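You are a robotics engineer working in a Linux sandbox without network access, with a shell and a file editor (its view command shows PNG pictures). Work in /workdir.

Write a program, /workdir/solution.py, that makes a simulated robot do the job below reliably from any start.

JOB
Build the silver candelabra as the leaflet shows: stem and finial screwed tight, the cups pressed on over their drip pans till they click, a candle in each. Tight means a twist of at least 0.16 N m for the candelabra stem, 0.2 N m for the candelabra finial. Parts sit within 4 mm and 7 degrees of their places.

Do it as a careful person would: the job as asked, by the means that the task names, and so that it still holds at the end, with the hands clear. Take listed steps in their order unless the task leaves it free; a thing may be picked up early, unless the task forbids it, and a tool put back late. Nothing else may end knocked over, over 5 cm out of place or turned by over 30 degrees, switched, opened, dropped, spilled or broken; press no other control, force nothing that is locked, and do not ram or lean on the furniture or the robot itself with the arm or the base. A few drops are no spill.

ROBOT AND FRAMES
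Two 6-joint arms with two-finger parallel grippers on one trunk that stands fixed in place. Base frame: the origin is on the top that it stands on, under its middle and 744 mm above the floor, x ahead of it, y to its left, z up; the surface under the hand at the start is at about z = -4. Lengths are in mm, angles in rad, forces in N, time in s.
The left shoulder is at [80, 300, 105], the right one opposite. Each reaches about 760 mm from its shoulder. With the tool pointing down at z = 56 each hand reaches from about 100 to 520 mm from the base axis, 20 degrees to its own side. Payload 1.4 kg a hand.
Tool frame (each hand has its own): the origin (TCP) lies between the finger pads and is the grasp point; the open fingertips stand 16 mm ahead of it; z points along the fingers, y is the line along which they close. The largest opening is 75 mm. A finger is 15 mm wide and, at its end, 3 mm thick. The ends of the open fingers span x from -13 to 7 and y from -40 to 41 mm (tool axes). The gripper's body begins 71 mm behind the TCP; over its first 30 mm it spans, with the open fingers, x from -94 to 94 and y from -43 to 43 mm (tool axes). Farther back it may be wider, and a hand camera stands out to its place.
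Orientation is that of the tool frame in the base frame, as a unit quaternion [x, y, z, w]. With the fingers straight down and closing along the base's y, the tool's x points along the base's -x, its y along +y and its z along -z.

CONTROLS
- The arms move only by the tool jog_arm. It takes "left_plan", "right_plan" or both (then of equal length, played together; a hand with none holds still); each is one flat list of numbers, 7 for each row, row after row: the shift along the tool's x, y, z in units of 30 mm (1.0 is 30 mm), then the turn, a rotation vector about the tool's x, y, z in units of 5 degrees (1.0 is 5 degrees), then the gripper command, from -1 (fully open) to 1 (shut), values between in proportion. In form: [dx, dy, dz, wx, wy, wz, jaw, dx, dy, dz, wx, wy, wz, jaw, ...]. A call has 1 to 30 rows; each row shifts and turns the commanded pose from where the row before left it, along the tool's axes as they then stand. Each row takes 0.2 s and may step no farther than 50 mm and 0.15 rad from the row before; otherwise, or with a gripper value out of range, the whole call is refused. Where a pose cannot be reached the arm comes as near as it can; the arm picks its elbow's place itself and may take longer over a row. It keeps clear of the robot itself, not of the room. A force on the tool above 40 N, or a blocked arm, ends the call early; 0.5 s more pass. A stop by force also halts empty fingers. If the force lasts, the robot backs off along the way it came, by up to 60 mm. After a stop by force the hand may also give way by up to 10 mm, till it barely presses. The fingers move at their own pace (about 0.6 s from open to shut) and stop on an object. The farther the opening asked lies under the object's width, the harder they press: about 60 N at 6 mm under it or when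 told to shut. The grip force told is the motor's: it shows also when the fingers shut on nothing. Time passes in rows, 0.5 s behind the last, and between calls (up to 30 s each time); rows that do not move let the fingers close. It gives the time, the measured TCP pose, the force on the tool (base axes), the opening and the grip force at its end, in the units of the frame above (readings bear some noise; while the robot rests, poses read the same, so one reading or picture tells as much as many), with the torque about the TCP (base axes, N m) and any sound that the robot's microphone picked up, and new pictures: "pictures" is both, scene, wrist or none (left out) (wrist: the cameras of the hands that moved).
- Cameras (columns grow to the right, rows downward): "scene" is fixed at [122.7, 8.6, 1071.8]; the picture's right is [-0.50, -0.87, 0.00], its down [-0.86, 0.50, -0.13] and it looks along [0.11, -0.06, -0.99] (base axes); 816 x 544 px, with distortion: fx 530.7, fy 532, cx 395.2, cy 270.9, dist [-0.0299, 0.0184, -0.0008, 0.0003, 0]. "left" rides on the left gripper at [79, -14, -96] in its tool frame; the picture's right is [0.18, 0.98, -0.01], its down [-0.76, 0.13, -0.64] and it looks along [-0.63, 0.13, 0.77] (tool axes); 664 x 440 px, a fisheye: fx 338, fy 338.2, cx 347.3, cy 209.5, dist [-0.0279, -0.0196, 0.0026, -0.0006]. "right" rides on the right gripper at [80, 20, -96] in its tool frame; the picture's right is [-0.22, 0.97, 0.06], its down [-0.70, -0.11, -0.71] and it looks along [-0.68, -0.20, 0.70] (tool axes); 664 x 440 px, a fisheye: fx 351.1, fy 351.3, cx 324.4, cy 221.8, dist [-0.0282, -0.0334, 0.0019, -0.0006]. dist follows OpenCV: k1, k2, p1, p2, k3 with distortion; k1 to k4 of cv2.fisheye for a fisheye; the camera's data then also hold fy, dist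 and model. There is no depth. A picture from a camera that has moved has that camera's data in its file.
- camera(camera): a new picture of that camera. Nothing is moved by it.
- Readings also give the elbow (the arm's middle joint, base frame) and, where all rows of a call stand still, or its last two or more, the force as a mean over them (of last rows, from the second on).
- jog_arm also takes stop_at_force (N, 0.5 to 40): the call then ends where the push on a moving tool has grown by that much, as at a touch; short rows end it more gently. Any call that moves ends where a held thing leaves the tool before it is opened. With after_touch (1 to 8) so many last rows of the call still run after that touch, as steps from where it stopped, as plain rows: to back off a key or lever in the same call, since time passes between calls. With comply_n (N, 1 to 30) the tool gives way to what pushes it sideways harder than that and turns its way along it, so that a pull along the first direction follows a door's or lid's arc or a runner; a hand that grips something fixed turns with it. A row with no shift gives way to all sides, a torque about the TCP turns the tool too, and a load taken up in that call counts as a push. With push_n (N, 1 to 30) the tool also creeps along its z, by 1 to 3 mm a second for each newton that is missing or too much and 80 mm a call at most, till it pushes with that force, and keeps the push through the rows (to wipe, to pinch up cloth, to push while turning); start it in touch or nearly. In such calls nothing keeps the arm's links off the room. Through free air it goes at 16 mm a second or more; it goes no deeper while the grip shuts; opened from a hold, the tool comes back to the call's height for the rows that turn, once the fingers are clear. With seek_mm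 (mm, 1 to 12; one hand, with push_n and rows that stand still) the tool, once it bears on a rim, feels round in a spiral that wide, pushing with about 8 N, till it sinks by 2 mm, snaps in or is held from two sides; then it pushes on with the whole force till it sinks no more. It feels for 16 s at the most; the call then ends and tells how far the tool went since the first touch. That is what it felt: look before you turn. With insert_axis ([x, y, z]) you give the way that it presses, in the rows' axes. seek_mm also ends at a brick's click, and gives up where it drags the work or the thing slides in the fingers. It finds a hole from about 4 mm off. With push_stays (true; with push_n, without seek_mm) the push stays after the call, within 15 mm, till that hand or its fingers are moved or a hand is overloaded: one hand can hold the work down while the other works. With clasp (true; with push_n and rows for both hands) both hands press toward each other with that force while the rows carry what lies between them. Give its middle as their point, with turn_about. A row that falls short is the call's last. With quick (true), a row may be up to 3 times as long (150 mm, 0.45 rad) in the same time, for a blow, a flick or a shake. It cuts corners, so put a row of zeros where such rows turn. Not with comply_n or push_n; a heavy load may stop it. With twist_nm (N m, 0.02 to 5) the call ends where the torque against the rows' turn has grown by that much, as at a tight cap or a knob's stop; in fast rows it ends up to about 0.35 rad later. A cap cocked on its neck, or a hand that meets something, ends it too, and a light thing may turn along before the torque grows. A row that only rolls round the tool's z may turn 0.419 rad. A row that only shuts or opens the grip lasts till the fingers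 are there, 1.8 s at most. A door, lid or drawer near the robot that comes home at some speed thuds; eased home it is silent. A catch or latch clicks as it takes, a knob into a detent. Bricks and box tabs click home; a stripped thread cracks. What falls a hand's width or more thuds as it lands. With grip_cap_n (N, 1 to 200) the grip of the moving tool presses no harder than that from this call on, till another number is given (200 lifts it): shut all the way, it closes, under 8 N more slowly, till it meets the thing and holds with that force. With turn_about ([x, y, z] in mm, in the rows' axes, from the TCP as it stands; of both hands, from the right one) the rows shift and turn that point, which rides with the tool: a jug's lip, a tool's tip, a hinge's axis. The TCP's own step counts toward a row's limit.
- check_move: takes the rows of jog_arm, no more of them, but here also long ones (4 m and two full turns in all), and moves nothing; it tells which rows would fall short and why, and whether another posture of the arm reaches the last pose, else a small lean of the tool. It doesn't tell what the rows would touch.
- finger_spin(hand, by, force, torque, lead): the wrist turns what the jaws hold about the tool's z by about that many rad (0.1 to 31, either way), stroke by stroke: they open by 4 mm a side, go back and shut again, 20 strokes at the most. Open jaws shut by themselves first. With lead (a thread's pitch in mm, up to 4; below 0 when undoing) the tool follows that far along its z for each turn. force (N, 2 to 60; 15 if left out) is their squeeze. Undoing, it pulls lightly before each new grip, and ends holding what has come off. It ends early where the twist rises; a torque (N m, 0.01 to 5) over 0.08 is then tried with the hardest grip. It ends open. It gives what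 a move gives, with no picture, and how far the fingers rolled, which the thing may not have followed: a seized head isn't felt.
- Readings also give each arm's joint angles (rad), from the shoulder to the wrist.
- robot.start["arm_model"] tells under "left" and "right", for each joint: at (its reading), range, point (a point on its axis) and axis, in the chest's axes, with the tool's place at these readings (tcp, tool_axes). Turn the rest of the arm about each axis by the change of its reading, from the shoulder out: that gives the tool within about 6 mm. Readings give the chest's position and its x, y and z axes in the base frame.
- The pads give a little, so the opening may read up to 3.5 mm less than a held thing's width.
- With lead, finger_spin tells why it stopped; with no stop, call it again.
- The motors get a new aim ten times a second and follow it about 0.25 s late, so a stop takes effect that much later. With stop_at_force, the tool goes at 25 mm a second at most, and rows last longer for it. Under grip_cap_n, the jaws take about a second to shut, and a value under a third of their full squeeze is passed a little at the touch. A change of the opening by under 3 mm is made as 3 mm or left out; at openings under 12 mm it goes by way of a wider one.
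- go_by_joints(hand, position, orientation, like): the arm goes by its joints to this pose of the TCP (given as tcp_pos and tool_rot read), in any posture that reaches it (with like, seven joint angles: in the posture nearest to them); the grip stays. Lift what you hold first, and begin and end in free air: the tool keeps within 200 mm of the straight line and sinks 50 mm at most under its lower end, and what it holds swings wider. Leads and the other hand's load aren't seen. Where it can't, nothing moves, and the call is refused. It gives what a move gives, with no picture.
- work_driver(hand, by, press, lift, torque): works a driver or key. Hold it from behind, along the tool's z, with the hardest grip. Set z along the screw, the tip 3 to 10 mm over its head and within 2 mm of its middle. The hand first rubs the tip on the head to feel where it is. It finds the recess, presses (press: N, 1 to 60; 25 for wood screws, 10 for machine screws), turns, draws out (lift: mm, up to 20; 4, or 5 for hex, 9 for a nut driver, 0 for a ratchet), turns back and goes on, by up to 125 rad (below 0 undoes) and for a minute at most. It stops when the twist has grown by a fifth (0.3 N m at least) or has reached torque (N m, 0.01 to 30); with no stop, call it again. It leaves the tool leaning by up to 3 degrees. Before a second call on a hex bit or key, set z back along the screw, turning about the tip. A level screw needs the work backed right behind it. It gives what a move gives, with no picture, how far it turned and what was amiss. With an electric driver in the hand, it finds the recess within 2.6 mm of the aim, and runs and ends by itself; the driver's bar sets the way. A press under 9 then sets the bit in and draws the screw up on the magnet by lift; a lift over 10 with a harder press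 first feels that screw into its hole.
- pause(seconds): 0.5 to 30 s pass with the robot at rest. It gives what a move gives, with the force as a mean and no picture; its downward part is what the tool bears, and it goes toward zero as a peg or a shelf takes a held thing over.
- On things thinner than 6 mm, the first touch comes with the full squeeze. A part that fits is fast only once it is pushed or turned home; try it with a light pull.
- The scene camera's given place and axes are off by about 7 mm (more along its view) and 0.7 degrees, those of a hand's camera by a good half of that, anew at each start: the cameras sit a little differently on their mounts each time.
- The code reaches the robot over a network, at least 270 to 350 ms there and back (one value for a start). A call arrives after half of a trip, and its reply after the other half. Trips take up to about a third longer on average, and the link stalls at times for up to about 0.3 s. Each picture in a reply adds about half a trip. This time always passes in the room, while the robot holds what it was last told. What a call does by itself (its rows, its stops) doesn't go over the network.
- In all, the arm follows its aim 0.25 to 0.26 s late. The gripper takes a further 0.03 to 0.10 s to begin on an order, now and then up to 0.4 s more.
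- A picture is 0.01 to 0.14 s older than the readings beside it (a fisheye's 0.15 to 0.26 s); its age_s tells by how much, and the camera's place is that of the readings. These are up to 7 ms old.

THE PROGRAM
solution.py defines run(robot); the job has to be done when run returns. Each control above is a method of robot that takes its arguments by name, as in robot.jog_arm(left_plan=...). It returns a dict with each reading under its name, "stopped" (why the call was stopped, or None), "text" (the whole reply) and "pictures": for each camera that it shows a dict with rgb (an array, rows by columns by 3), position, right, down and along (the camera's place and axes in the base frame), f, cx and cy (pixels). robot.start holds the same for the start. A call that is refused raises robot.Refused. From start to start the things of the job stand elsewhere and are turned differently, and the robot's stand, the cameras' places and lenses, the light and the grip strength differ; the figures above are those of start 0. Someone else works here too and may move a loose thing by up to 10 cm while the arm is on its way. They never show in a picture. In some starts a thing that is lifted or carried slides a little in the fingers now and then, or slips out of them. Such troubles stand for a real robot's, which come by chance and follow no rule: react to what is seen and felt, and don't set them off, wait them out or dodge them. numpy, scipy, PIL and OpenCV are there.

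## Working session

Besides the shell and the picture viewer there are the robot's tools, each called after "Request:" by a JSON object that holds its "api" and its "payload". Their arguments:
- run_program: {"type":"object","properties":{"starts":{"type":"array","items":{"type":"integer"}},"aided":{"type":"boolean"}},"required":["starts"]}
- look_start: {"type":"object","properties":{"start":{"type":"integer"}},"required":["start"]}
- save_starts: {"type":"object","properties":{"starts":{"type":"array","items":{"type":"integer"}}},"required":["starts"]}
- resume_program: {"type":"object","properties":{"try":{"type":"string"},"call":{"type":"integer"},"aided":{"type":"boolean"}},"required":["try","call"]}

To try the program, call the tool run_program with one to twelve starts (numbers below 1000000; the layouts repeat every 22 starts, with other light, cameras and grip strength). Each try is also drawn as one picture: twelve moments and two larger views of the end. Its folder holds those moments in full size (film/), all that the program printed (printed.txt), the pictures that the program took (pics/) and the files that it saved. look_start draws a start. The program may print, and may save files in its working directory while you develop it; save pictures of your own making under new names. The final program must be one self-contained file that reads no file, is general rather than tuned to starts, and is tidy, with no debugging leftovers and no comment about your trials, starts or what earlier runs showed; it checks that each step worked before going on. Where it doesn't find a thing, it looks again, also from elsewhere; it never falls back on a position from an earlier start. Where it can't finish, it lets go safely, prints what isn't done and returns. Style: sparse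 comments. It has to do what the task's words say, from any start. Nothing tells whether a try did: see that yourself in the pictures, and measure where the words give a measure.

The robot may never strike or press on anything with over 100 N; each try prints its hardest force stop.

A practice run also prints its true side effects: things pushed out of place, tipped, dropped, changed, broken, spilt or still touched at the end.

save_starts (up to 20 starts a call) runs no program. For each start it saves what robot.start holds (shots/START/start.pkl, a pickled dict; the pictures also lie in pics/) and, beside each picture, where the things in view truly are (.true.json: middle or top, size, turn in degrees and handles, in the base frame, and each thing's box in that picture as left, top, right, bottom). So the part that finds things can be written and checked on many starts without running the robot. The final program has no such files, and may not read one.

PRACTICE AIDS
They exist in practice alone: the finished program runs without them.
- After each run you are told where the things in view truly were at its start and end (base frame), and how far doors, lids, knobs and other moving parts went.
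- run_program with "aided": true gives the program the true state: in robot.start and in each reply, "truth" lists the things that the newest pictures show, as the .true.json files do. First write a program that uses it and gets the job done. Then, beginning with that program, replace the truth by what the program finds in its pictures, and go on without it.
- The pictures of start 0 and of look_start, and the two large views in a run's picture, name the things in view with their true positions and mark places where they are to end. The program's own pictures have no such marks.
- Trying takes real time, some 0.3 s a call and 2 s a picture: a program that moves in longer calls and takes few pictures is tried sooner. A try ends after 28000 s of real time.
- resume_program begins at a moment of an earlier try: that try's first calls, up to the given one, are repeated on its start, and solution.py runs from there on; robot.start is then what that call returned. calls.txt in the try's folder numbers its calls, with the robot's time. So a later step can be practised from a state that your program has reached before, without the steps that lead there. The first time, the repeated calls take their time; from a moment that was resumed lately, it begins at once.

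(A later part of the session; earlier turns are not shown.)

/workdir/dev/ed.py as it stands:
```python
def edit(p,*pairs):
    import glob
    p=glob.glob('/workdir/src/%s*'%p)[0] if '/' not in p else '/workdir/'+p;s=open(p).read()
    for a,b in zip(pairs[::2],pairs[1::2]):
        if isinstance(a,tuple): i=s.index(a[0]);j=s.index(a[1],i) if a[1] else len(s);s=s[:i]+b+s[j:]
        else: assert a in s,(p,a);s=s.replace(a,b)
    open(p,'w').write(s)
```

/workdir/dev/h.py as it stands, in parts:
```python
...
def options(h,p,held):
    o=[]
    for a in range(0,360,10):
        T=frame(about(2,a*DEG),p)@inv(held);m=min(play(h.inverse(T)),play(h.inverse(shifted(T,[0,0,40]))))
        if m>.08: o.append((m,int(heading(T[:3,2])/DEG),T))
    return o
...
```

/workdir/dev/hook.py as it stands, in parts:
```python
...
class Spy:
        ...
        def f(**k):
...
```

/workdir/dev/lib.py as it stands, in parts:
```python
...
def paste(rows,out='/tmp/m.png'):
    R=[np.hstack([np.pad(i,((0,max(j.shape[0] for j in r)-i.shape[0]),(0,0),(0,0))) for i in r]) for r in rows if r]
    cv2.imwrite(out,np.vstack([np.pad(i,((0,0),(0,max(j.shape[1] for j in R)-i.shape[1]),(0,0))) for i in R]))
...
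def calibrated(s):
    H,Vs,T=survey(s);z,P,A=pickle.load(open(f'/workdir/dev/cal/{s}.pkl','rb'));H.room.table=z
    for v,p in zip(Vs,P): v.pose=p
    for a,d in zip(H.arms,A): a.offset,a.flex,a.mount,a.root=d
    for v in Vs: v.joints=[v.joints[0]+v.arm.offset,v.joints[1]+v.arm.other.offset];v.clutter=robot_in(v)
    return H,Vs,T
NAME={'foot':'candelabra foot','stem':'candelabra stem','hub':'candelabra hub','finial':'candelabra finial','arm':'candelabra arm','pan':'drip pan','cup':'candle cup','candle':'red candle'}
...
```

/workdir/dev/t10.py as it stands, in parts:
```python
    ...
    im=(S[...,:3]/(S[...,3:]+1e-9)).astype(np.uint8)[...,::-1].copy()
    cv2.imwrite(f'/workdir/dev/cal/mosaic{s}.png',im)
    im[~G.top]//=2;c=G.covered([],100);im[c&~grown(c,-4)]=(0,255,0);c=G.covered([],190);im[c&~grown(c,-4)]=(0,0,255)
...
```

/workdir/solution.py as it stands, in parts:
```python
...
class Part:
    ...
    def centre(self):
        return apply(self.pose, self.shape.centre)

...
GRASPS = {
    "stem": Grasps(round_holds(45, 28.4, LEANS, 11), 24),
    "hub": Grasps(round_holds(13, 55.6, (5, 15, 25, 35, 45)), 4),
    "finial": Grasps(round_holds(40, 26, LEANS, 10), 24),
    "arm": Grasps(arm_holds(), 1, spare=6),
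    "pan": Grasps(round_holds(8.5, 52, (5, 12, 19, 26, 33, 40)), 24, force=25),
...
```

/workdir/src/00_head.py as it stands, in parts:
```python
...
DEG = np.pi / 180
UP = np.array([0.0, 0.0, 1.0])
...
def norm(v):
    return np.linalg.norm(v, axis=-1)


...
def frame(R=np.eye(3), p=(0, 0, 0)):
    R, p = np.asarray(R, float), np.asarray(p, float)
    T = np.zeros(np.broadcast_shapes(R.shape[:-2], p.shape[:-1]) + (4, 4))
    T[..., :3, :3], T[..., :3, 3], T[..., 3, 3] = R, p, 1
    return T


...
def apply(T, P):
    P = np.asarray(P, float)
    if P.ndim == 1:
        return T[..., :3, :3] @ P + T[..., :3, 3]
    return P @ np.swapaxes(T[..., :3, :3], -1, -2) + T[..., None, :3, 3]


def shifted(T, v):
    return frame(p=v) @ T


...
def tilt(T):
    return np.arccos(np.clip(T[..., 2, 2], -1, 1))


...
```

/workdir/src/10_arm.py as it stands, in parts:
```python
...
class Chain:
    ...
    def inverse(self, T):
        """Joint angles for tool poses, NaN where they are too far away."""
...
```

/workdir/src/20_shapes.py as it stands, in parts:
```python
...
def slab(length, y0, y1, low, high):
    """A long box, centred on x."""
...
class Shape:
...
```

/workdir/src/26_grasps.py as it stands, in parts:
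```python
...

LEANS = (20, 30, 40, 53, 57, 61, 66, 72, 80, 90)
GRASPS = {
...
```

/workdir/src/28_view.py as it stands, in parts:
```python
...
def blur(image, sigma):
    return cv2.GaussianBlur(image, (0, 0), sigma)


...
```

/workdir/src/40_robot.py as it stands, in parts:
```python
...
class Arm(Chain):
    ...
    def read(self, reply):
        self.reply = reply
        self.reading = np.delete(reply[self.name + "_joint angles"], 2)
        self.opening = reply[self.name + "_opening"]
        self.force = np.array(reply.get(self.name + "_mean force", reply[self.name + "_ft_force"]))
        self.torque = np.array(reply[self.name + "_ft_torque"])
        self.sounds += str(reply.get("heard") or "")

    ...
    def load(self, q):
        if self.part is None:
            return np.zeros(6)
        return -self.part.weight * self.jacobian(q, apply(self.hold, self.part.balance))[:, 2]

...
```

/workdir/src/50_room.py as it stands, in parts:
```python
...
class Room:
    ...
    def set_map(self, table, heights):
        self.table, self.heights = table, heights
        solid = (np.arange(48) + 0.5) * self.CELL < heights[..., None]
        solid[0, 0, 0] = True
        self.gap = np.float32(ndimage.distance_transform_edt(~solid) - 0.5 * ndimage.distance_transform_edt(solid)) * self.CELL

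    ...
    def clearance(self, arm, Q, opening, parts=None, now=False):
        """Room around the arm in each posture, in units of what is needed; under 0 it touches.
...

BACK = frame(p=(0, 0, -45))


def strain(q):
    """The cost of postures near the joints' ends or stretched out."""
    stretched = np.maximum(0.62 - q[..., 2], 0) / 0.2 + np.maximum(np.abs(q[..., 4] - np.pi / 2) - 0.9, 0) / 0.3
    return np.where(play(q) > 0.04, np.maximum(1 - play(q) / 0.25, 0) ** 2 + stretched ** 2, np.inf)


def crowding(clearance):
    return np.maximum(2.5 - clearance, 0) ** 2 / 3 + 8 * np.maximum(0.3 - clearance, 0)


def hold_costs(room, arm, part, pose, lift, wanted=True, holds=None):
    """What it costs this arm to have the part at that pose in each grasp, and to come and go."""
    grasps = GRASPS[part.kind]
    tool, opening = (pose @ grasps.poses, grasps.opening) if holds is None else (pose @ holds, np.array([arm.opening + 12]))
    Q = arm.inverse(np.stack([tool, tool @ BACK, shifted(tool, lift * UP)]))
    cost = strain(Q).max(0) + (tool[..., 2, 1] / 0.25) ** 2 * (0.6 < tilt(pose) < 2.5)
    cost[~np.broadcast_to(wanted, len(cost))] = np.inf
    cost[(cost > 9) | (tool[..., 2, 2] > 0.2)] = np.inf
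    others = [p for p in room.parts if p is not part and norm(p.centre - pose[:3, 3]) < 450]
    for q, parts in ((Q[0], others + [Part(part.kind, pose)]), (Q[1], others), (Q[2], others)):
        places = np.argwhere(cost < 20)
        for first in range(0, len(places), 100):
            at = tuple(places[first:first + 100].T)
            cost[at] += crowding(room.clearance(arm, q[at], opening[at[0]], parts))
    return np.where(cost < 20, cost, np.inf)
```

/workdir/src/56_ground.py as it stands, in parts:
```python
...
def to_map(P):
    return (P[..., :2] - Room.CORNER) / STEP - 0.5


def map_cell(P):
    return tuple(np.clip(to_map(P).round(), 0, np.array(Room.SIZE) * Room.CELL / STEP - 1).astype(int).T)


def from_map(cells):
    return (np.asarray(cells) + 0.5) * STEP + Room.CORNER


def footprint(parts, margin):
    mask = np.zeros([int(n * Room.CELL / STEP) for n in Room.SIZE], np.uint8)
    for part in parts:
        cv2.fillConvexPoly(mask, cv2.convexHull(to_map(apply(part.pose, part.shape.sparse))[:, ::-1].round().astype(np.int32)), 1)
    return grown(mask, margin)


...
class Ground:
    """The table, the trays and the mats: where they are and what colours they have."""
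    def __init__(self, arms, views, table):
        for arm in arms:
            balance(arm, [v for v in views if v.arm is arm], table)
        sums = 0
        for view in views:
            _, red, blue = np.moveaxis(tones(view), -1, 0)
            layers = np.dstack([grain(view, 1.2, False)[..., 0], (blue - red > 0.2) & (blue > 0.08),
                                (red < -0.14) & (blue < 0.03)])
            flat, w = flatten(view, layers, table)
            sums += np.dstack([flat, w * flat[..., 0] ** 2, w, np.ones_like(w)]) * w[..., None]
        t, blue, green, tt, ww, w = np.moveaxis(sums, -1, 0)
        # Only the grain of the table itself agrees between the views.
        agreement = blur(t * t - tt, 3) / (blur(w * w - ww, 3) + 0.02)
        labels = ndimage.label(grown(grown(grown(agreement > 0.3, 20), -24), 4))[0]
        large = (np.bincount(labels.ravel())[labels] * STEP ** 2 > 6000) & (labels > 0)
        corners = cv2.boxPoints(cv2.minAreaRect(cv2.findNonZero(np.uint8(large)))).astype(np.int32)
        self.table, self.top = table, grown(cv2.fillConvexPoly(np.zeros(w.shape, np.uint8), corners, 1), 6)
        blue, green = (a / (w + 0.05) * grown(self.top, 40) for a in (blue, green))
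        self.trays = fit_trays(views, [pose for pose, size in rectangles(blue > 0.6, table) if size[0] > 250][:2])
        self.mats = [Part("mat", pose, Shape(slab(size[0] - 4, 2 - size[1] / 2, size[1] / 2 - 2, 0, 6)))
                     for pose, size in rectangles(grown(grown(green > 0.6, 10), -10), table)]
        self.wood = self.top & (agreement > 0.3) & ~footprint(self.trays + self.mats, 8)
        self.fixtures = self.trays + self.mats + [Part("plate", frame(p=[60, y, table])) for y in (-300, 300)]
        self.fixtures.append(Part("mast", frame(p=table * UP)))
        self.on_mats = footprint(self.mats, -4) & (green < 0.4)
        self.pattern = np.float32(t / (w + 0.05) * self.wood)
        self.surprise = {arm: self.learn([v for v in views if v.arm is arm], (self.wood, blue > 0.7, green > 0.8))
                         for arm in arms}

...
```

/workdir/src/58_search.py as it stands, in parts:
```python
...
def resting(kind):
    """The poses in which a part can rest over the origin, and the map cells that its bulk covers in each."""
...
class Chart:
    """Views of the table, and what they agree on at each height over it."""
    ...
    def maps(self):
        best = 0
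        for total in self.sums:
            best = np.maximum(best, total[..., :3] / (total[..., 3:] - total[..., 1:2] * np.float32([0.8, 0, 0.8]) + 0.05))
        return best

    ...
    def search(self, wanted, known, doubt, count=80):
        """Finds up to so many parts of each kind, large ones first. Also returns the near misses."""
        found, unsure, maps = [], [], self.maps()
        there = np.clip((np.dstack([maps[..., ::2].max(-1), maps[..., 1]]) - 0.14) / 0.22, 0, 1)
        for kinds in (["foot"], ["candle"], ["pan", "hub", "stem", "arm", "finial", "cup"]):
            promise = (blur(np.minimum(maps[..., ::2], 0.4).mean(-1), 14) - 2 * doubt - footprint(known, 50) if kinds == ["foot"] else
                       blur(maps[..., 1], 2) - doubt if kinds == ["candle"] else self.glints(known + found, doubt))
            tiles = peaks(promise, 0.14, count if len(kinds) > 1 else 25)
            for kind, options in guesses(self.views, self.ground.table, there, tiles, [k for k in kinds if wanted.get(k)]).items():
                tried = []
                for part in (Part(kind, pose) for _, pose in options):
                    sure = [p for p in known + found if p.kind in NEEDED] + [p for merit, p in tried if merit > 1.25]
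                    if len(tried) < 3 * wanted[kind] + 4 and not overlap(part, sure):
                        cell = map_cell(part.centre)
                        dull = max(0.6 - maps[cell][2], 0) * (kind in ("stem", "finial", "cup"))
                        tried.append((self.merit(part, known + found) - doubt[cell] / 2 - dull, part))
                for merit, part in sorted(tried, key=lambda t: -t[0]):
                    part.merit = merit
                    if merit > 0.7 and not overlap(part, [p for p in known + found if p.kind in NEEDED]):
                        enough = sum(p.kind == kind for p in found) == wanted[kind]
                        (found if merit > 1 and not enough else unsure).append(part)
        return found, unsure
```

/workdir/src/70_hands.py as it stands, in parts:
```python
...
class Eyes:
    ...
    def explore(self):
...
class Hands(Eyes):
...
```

View /tmp/m.png

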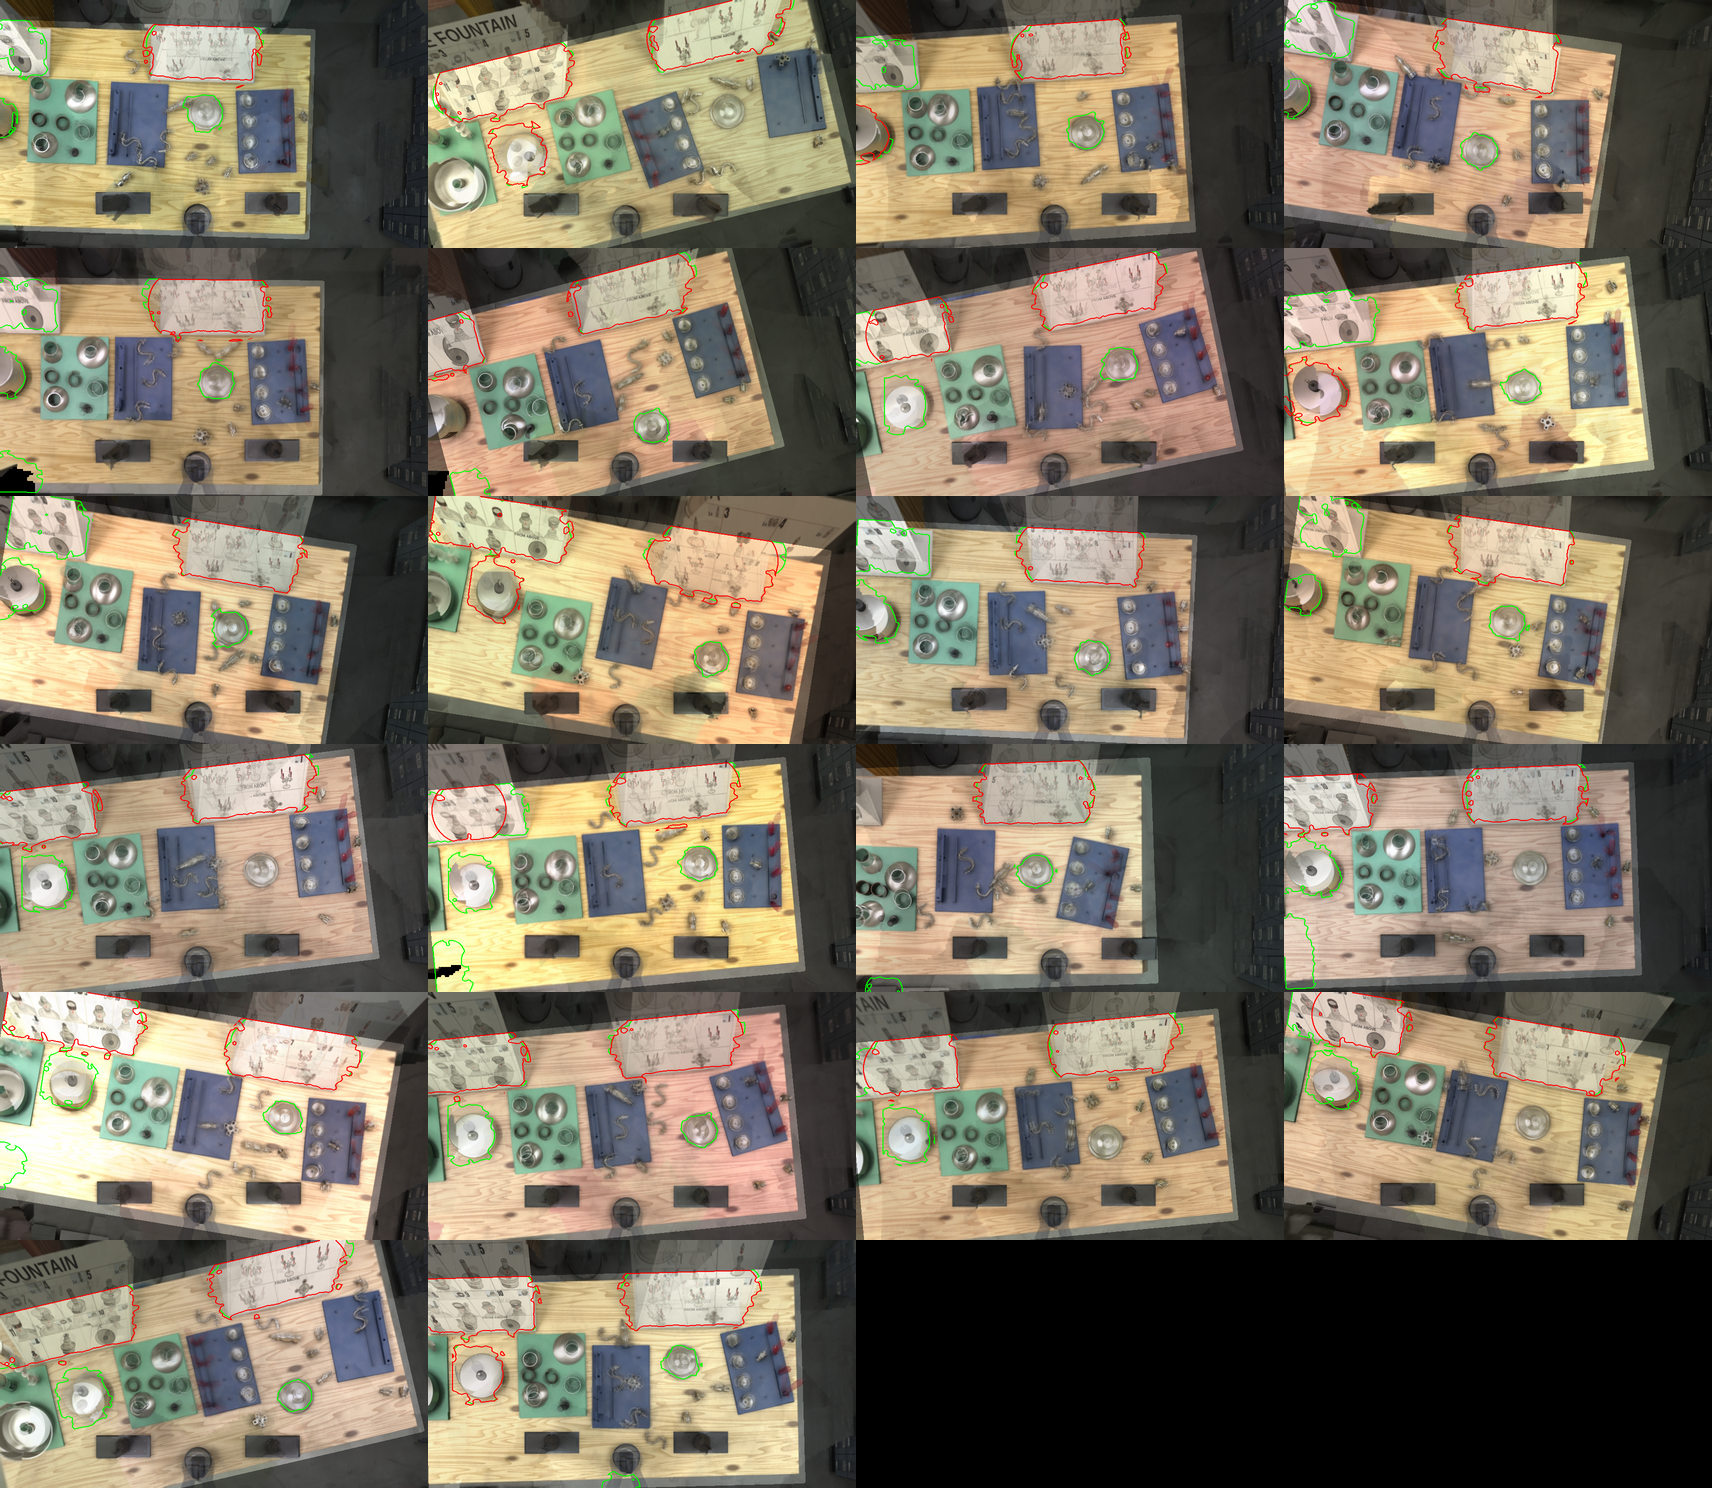

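```bash
cd /workdir && export OMP_NUM_THREADS=1 && sed -i '/if s in(0,16)/,$d' dev/t8.py && (python3 dev/t8.py $(seq 0 10) > /tmp/a.txt 2>&1 & python3 dev/t8.py $(seq 11 21) >/tmp/b.txt 2>&1; wait); cat /tmp/a.txt /tmp/b.txt
```

```text
0 {} {}; 1 {'foot': 1, 'arm': 2, 'finial': 1} {}; 2 {'stem': 1} {}; 3 {} {}; 4 {'finial': 1, 'cup': 1} {}; 5 {} {}; 6 {} {}; 7 {'arm': 1} {}; 8 {} {}; 9 {'arm': 1, 'cup': 1} {}; 10 {} {}; 11 {} {}; 12 {'cup': 1} {}; 13 {'cup': 1} {'cup': 1}; 14 {} {}; 15 {} {}; 16 {} {}; 17 {} {}; 18 {} {}; 19 {} {}; 20 {'arm': 2} {}; 21 {'cup': 1} {}; 
```

```bash
cd /workdir && export OMP_NUM_THREADS=1 && cat > /tmp/d.py <<'E'
exec(open('/workdir/dev/lib.py').read())
s=int(sys.argv[1]);kinds=sys.argv[2:]
H,Vs,T=calibrated(s);z=H.room.table
H.sweep=lambda:Vs;calibrate=lambda *a:z;H.seek=lambda *a:None
_m=Chart.merit
def merit(self,p,o):
    r=_m(self,p,o)
    if p.kind in kinds: print(p.kind,p.centre,'%.2f'%r,'doubt %.2f'%H.doubt[map_cell(p.centre)],'tilt %.0f'%(tilt(p.pose)/DEG))
    return r
Chart.merit=merit;H.explore()
for t in T:
    if any(t['name']==NAME[k] for k in kinds): print(t['name'],t['centre'],t['tilt'])
E
python3 /tmp/d.py 1 foot finial arm & python3 /tmp/d.py 2 stem > /tmp/b.txt; wait; cat /tmp/b.txt
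```

```text
foot [ 286.05 -817.4    20.31] 0.31 doubt 0.00 tilt 3
foot [ 282.3  -811.58   28.82] 0.33 doubt 0.00 tilt 12
foot [ 277.41 -851.25   13.4 ] -0.25 doubt 0.00 tilt 4
foot [ 286.05 -817.4    20.31] 0.31 doubt 0.00 tilt 3
foot [ 274.45 -847.19   21.89] -0.22 doubt 0.00 tilt 12
foot [ 269.58 -809.58   15.25] -0.34 doubt 0.00 tilt 8
foot [ 309.49 -815.44   32.31] 0.30 doubt 0.00 tilt 10
arm [ 454.28 -272.99    2.85] 1.12 doubt 0.00 tilt 80
arm [ 454.24 -272.95    2.77] 1.11 doubt 0.00 tilt 81
arm [ 197.78 -390.56    5.47] 1.16 doubt 0.00 tilt 80
arm [ 197.7  -391.      5.25] 1.16 doubt 0.00 tilt 80
arm [ 197.82 -390.43    5.88] 1.17 doubt 0.00 tilt 80
arm [ 168.35 -308.37    6.51] 0.90 doubt 0.00 tilt 102
arm [ 168.43 -308.18    6.78] 0.90 doubt 0.00 tilt 102
arm [ 171.7  -310.03    5.52] 0.94 doubt 0.00 tilt 101
arm [ 197.94 -390.74    5.39] 1.16 doubt 0.00 tilt 81
arm [ 168.61 -307.4     5.62] 0.64 doubt 0.00 tilt 110
arm [ 456.95 -190.75    2.79] 0.58 doubt 0.00 tilt 86
arm [ 359.92 -174.73   21.04] 0.54 doubt 0.00 tilt 105
arm [ 710.27 -576.58    2.09] 0.55 doubt 0.15 tilt 99
arm [ 167.78 -307.72    4.99] 0.62 doubt 0.00 tilt 111
arm [ 308.68 -217.23   20.6 ] 0.67 doubt 0.00 tilt 96
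arm [ 706.73 -570.35    4.51] 0.57 doubt 0.14 tilt 100
finial [ 487.34 -245.37    6.4 ] 0.82 doubt 0.00 tilt 85
finial [ 486.53 -245.38    6.58] 0.75 doubt 0.00 tilt 86
finial [ 488.54 -241.13    5.57] 0.79 doubt 0.00 tilt 87
finial [ 487.34 -245.37    6.4 ] 0.82 doubt 0.00 tilt 85
finial [ 418.47 -763.19   12.72] 0.26 doubt 0.00 tilt 88
finial [ 300.35 -762.95    8.14] 0.84 doubt 0.00 tilt 87
finial [ 487.58 -245.12    5.56] 0.80 doubt 0.00 tilt 85
candelabra foot [430.0, -404.0, 15.0] 0
candelabra arm [167.0, -298.0, 1.0] 78
candelabra arm [201.0, -391.0, 0.0] 82
candelabra arm [459.0, -272.0, 0.0] 82
candelabra arm [675.0, -751.0, 3.0] 108
candelabra finial [493.0, -240.0, 5.0] 87
stem [ 176.32 -150.76   15.94] 0.87 doubt 0.00 tilt 93
stem [ 171.83 -154.67   12.39] 0.96 doubt 0.00 tilt 93
stem [508.92 592.26  11.77] 0.68 doubt 0.14 tilt 89
stem [ 171.83 -154.67   12.39] 0.96 doubt 0.00 tilt 93
stem [ 283.2  -395.72   63.32] 0.44 doubt 0.00 tilt 3
stem [531.62 220.45  13.87] 0.72 doubt 0.00 tilt 98
stem [ 200.5  -319.07   10.67] 0.88 doubt 0.00 tilt 97
candelabra stem [174.0, -152.0, 11.0] 92
```

```bash
cd /workdir && export OMP_NUM_THREADS=1 && cat > /tmp/d2.py <<'E'
exec(open('/workdir/dev/lib.py').read())
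R=[]
for s in map(int,sys.argv[1:]):
    H,Vs,T=calibrated(s);G=Ground(H.arms,Vs,H.room.table);C=Chart(G,Vs);M=C.maps()
    c=[np.array(t['centre']) for t in T if t['name']==NAME['foot']][0];i,j=map_cell(c)
    there=np.clip((M[...,::2].max(-1)-.14)/.22,0,1);b=resting('foot')[1][0]
    print(s,there[i+b[:,0],j+b[:,1]].mean(),blur(np.minimum(M[..., ::2], 0.4).mean(-1), 14)[i,j])
E
python3 /tmp/d2.py 1 12 15 0 & python3 /tmp/d2.py 18 19 20 16; wait
```

```text
18 1.0 0.3243086
19 1.0 0.34474486
20 1.0 0.3310462
16 0.984969 0.3359881
1 1.0 0.31764132
12 1.0 0.34803995
15 1.0 0.36044982
0 0.99922925 0.34517446
```

```bash
cd /workdir && export OMP_NUM_THREADS=1 && cat >> /tmp/d.py <<'E'
E
cat > /tmp/d3.py <<'E'
exec(open('/workdir/dev/lib.py').read())
s=int(sys.argv[1])
H,Vs,T=calibrated(s);z=H.room.table
H.sweep=lambda:Vs;calibrate=lambda *a:z;H.seek=lambda *a:None
_g=guesses
def guesses(views,table,maps,tiles,kinds):
    r=_g(views,table,maps,tiles,kinds);print([from_map(t).tolist() for t in tiles])
    for sc,p in r['foot']: print('%.3f'%sc,p[:3,3])
    sys.exit()
H.explore()
E
python3 /tmp/d3.py 1 | head -40
```

```text
[[283.0, -877.0], [287.0, -853.0], [299.0, -829.0], [303.0, -805.0], [311.0, -853.0], [275.0, -829.0], [259.0, -887.0], [263.0, -853.0], [521.0, -405.0], [299.0, -781.0], [279.0, -805.0], [335.0, -847.0], [203.0, -901.0], [235.0, -895.0], [497.0, -407.0], [521.0, -429.0], [239.0, -863.0], [525.0, -381.0], [251.0, -829.0], [545.0, -405.0], [307.0, -877.0], [183.0, -873.0], [497.0, -431.0], [463.0, -271.0], [211.0, -873.0]]
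0.067 [ 289.   -817.     -2.72]
0.065 [ 283.   -813.      3.28]
0.065 [ 277.   -853.     -8.72]
0.064 [ 289.   -817.     -2.72]
0.063 [ 275.   -847.     -2.72]
0.063 [ 271.   -807.     -8.72]
0.059 [ 309.   -815.      6.28]
0.059 [ 185.   -865.     -8.72]
0.058 [ 317.   -869.      9.28]
0.055 [ 283.   -791.     -5.72]
0.054 [ 563.   -413.     -8.72]
0.054 [ 319.   -873.      3.28]
0.052 [ 509.   -425.      6.28]
0.052 [ 201.   -859.     -8.72]
0.051 [ 487.   -385.      6.28]
0.051 [ 251.   -849.     -8.72]
0.050 [ 505.   -437.      9.28]
0.049 [ 525.   -381.     -8.72]
0.047 [ 327.   -875.      0.28]
0.047 [ 251.   -875.     -8.72]
0.046 [ 455.   -249.      9.28]
0.044 [ 513.   -409.     -8.72]
0.043 [ 297.   -875.     12.28]
0.039 [ 265.   -879.      9.28]
0.035 [ 211.   -879.     -2.72]
```

```bash
cd /workdir && export OMP_NUM_THREADS=1 && python3 - <<'E'
exec(open('/workdir/dev/ed.py').read())
edit('56',"corners, 1), 6)","corners, 1), -14)")
edit('58','''(blur(np.minimum(maps[..., ::2], 0.4).mean(-1), 14) - 2 * doubt - footprint(known, 50) if kinds == ["foot"] else''',
'''(blur(np.minimum(maps[..., ::2], 0.4).mean(-1) * (doubt < 0.35), 14) - footprint(known, 50) if kinds == ["foot"] else''',
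'''                tried = []
                for part in (Part(kind, pose) for _, pose in options):
''','''                tried = []
                for k, part in enumerate(Part(kind, pose) for _, pose in options):
                    if any(norm(apply(part.pose - pose, part.shape.box)).max() < 5 for _, pose in options[:k]):
                        continue
''')
E
python3 /tmp/d3.py 1 | head -5; python3 /tmp/d.py 1 foot
```

```text
[[299.0, -825.0], [285.0, -849.0], [303.0, -801.0], [275.0, -825.0], [309.0, -849.0], [521.0, -405.0], [261.0, -849.0], [191.0, -919.0], [299.0, -777.0], [279.0, -801.0], [269.0, -873.0], [497.0, -407.0], [215.0, -919.0], [521.0, -429.0], [525.0, -381.0], [333.0, -845.0], [245.0, -873.0], [545.0, -405.0], [167.0, -919.0], [293.0, -873.0], [251.0, -825.0], [237.0, -849.0], [239.0, -897.0], [497.0, -431.0], [463.0, -271.0]]
0.074 [ 269.   -803.     -8.72]
0.070 [ 269.   -803.     -8.72]
0.067 [ 291.   -823.     -5.72]
0.065 [ 289.   -817.     -2.72]
foot [ 268.12 -804.26   14.8 ] -0.08 doubt 0.00 tilt 5
foot [ 288.05 -822.02   17.03] 0.33 doubt 0.00 tilt 2
foot [ 286.05 -817.4    20.31] 0.31 doubt 0.00 tilt 3
foot [ 274.88 -848.86   20.64] -0.32 doubt 0.00 tilt 12
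foot [ 309.49 -815.44   32.31] 0.30 doubt 0.00 tilt 10
foot [ 271.81 -842.29   24.58] 0.12 doubt 0.00 tilt 10
foot [ 277.01 -851.86   13.5 ] -0.24 doubt 0.00 tilt 4
candelabra foot [430.0, -404.0, 15.0] 0
```

```bash
cd /workdir && export OMP_NUM_THREADS=1 && cat > /tmp/d3.py <<'E'
exec(open('/workdir/dev/lib.py').read())
R=[]
for s in map(int,sys.argv[1:]):
    H,Vs,T=calibrated(s);G=Ground(H.arms,Vs,H.room.table);M=Chart(G,Vs).maps()
    im=(np.clip(M[...,[0,2,1]],0,1)*255).astype(np.uint8);im[~G.top]//=2;R.append(im[::-1,::-1][50:])
paste([R])
E
python3 /tmp/d3.py 1 20
```

```text
(no output)
```

View /tmp/m.png

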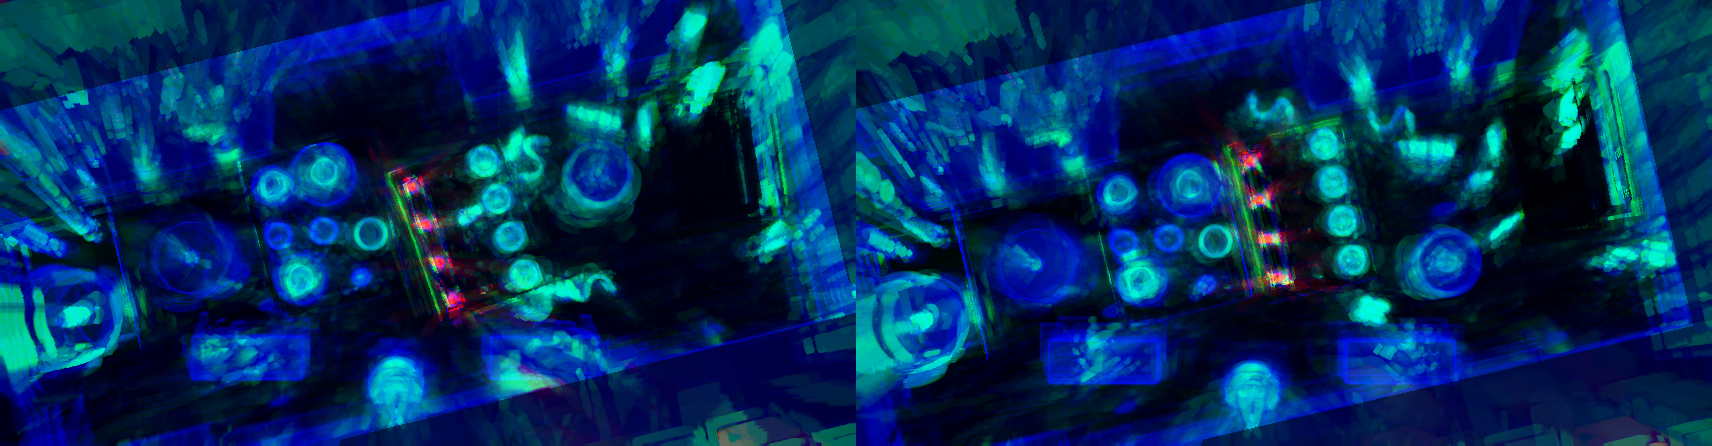

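```bash
cd /workdir && export OMP_NUM_THREADS=1 && python3 - <<'E'
exec(open('/workdir/dev/ed.py').read())
edit('58','''(blur(np.minimum(maps[..., ::2], 0.4).mean(-1) * (doubt < 0.35), 14) - footprint(known, 50) if kinds == ["foot"] else''',
'''(blur(there[..., 0], 16) - 0.5 * blur(there[..., 0], 45) - doubt - footprint(known, 50) if kinds == ["foot"] else''')
E
(python3 dev/t8.py $(seq 0 10) > /tmp/a.txt 2>&1 & python3 dev/t8.py $(seq 11 21) >/tmp/b.txt 2>&1; wait); cat /tmp/a.txt /tmp/b.txt
```

```text
0 {} {}; 1 {'arm': 3, 'finial': 1} {}; 2 {} {}; 3 {} {}; 4 {'finial': 1, 'cup': 1} {}; 5 {} {}; 6 {} {}; 7 {'arm': 1} {}; 8 {} {}; 9 {'arm': 1, 'cup': 1} {}; 10 {} {}; 11 {} {}; 12 {'cup': 2} {}; 13 {'cup': 1} {}; 14 {} {}; 15 {} {}; 16 {} {}; 17 {} {}; 18 {} {}; 19 {} {}; 20 {'arm': 2} {}; 21 {'cup': 1} {}; 
```

```bash
cd /workdir && export OMP_NUM_THREADS=1 && python3 - <<'E'
exec(open('/workdir/dev/ed.py').read())
edit('50',("def hold_costs",None),'''def hold_costs(room, arm, part, pose, lift, holds=None, roughly=False):
    """What it costs this arm to have the part at that pose in each grasp, and to come and go."""
    grasps = GRASPS[part.kind]
    tool, opening = (pose @ grasps.poses, grasps.opening) if holds is None else (pose @ holds, np.array([arm.opening + 12]))
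    lowest = tool[..., 2, 3] + (tool[..., 2, ::2] @ HAND_PROFILE.T).min(-1) - np.abs(tool[..., 2, 1]) * opening[:, None] / 2
    cost = (tool[..., 2, 1] / 0.25) ** 2 * (0.6 < tilt(pose) < 2.5)
    cost[(cost > 9) | (tool[..., 2, 2] > 0.2) | (lowest < room.table - 1)] = np.inf
    at = cost < np.inf
    Q = np.zeros((3, *cost.shape, 6))
    Q[:, at] = arm.inverse(np.stack([tool[at], tool[at] @ BACK, shifted(tool[at], lift * UP)]))
    cost[at] += strain(Q[:, at]).max(0)
    if roughly:
        return cost + crowding(lowest - room.table)
    others = [p for p in room.parts if p is not part and norm(p.centre - pose[:3, 3]) < 450]
    for q, parts in ((Q[0], others + [Part(part.kind, pose)]), (Q[1], others), (Q[2], others)):
        places = np.argwhere(cost < 12)
        for first in range(0, len(places), 100):
            at = tuple(places[first:first + 100].T)
            cost[at] += crowding(room.clearance(arm, q[at], opening[at[0]], parts))
    return np.where(cost < 20, cost, np.inf)
''',"BACK = frame(p=(0, 0, -45))\n","BACK = frame(p=(0, 0, -45))\nHAND_PROFILE = np.array([(7.5, 16), (-6, 16), (-94, -47), (-76, -180), (105, -95)])\n")
edit('26',"LEANS = (20, 30, 40, 53, 57, 61, 66, 72, 80, 90)","LEANS = (20, 30, 40, 53, 57, 61, 66, 72, 80, 90, 105, 118, 127)")
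E
cat > dev/wl.py <<'E'
def world(H,s):
    W=pickle.load(open(f'/workdir/dev/cal/W{s}.pkl','rb'));R=H.room
    R.parts=[Part(k,p) for k,p in W['parts']];R.fixtures=[Part(k,p,Shape(slab(2*b[0],-b[1],b[1],0,6)) if k=='mat' else None) for k,p,b in W['fix']]
    R.set_map(W['table'],W['heights']);H.ground=Ground.__new__(Ground);H.ground.top=W['top'];H.ground.table=W['table'];H.ground.trays=[f for f in R.fixtures if 'tray' in f.kind]
    return H
E
cat > /tmp/d.py <<'E'
exec(open('/workdir/dev/lib.py').read());exec(open('/workdir/dev/wl.py').read())
class Rb: start=pickle.load(open('/workdir/shots/0/start.pkl','rb'))
for s in map(int,sys.argv[1:]):
    H=world(Hands(Rb()),s);R=H.room;t=time.time();o=[]
    for p in R.parts:
        c=min(hold_costs(R,a,p,p.pose,40).min() for a in H.arms)
        if c>2.5: o.append('%s(%d,%d) %.1f'%(p.kind,*p.centre[:2],c))
    print(s,'%.1fs'%(time.time()-t),*o,sep='; ',flush=True)
E
python3 /tmp/d.py $(seq 0 10) > /tmp/a.txt & python3 /tmp/d.py $(seq 11 21) >/tmp/b.txt; wait; cat /tmp/a.txt /tmp/b.txt
```

```text
Traceback (most recent call last):
  File "/tmp/d.py", line 6, in <module>
    c=min(hold_costs(R,a,p,p.pose,40).min() for a in H.arms)
  File "/tmp/d.py", line 6, in <genexpr>
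    c=min(hold_costs(R,a,p,p.pose,40).min() for a in H.arms)
          ~~~~~~~~~~^^^^^^^^^^^^^^^^^
  File "/workdir/src/50_room.py", line 173, in hold_costs
    grasps = GRASPS[part.kind]
             ~~~~~~^^^^^^^^^^^
KeyError: 'foot'
Traceback (most recent call last):
  File "/tmp/d.py", line 6, in <module>
    c=min(hold_costs(R,a,p,p.pose,40).min() for a in H.arms)
  File "/tmp/d.py", line 6, in <genexpr>
    c=min(hold_costs(R,a,p,p.pose,40).min() for a in H.arms)
          ~~~~~~~~~~^^^^^^^^^^^^^^^^^
  File "/workdir/src/50_room.py", line 173, in hold_costs
    grasps = GRASPS[part.kind]
             ~~~~~~^^^^^^^^^^^
KeyError: 'foot'
```

```bash
cd /workdir && export OMP_NUM_THREADS=1 && sed -i 's/for p in R.parts:/for p in R.parts[1:]:/' /tmp/d.py
python3 /tmp/d.py $(seq 0 10) > /tmp/a.txt & python3 /tmp/d.py $(seq 11 21) >/tmp/b.txt; wait; cat /tmp/a.txt /tmp/b.txt; cp /tmp/d.py dev/t11.py
```

```text
0; 0.7s; finial(157,281) 15.7
1; 0.6s; hub(610,-615) inf; arm(675,-751) inf; finial(493,-240) 13.5
2; 0.6s
3; 0.6s; cup(144,-316) 8.2
4; 0.6s
5; 0.5s
6; 0.6s; finial(219,51) 10.1
7; 0.5s; cup(575,-501) 14.9; cup(709,-511) inf
8; 0.6s
9; 0.6s; cup(400,-668) inf; cup(133,-488) inf
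10; 0.6s
11; 0.6s; cup(169,-382) inf
12; 0.6s; cup(289,-614) 5.1; cup(476,-633) 5.9
13; 0.5s
14; 0.7s; hub(588,386) 4.8
15; 0.5s; arm(442,205) 8.2
16; 0.5s
17; 0.6s
18; 0.6s
19; 0.6s; stem(530,77) inf; finial(496,146) inf; cup(479,-561) 17.3
20; 0.5s; hub(151,-238) 7.1; cup(595,-220) inf; arm(675,-641) 19.4
21; 0.5s; stem(495,6) 10.0; cup(482,-662) 14.2
```

```bash
cd /workdir && export OMP_NUM_THREADS=1 && cat > dev/t11.py <<'E'
exec(open('/workdir/dev/lib.py').read());exec(open('/workdir/dev/wl.py').read())
class Rb: start=pickle.load(open('/workdir/shots/0/start.pkl','rb'))
I=[]
for s in map(int,sys.argv[1:]):
    H=world(Hands(Rb()),s);R=H.room;o=[]
    for p in R.parts[1:]:
        c=min(hold_costs(R,a,p,p.pose,40).min() for a in H.arms)
        if c>4:
            r=min(hold_costs(R,a,p,p.pose,40,roughly=True).min() for a in H.arms)
            im=cv2.imread(f'/workdir/dev/cal/mosaic{s}.png');h=np.kron(R.heights,np.ones((4,4)));im[...,2]=np.where(h>0,np.minimum(255,120+h),im[...,2]);im[h>0,:2]//=2
            im=cv2.resize(im,None,None,2,2)
            for q in R.parts:
                for a in (2*to_map(apply(q.pose,q.shape.sparse[::2]))+.5).round().astype(int): im[min(a[0],990),min(a[1],1710)]=(0,255,255) if q is p else (255,255,0)
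            i,j=2*np.array(map_cell(p.centre));im=np.pad(im,((130,130),(130,130),(0,0)))[i:i+260,j:j+260][::-1,::-1].copy()
            cv2.putText(im,'%d %s %.0f/%.0f z%.0f t%.0f'%(s,p.kind,c,r,p.centre[2]-R.table,tilt(p.pose)/DEG),(3,14),0,.5,(255,255,255),2);I.append(im)
paste([I[k:k+6] for k in range(0,len(I),6)])
E
python3 dev/t11.py $(seq 0 21)
```

```text
(no output)
```

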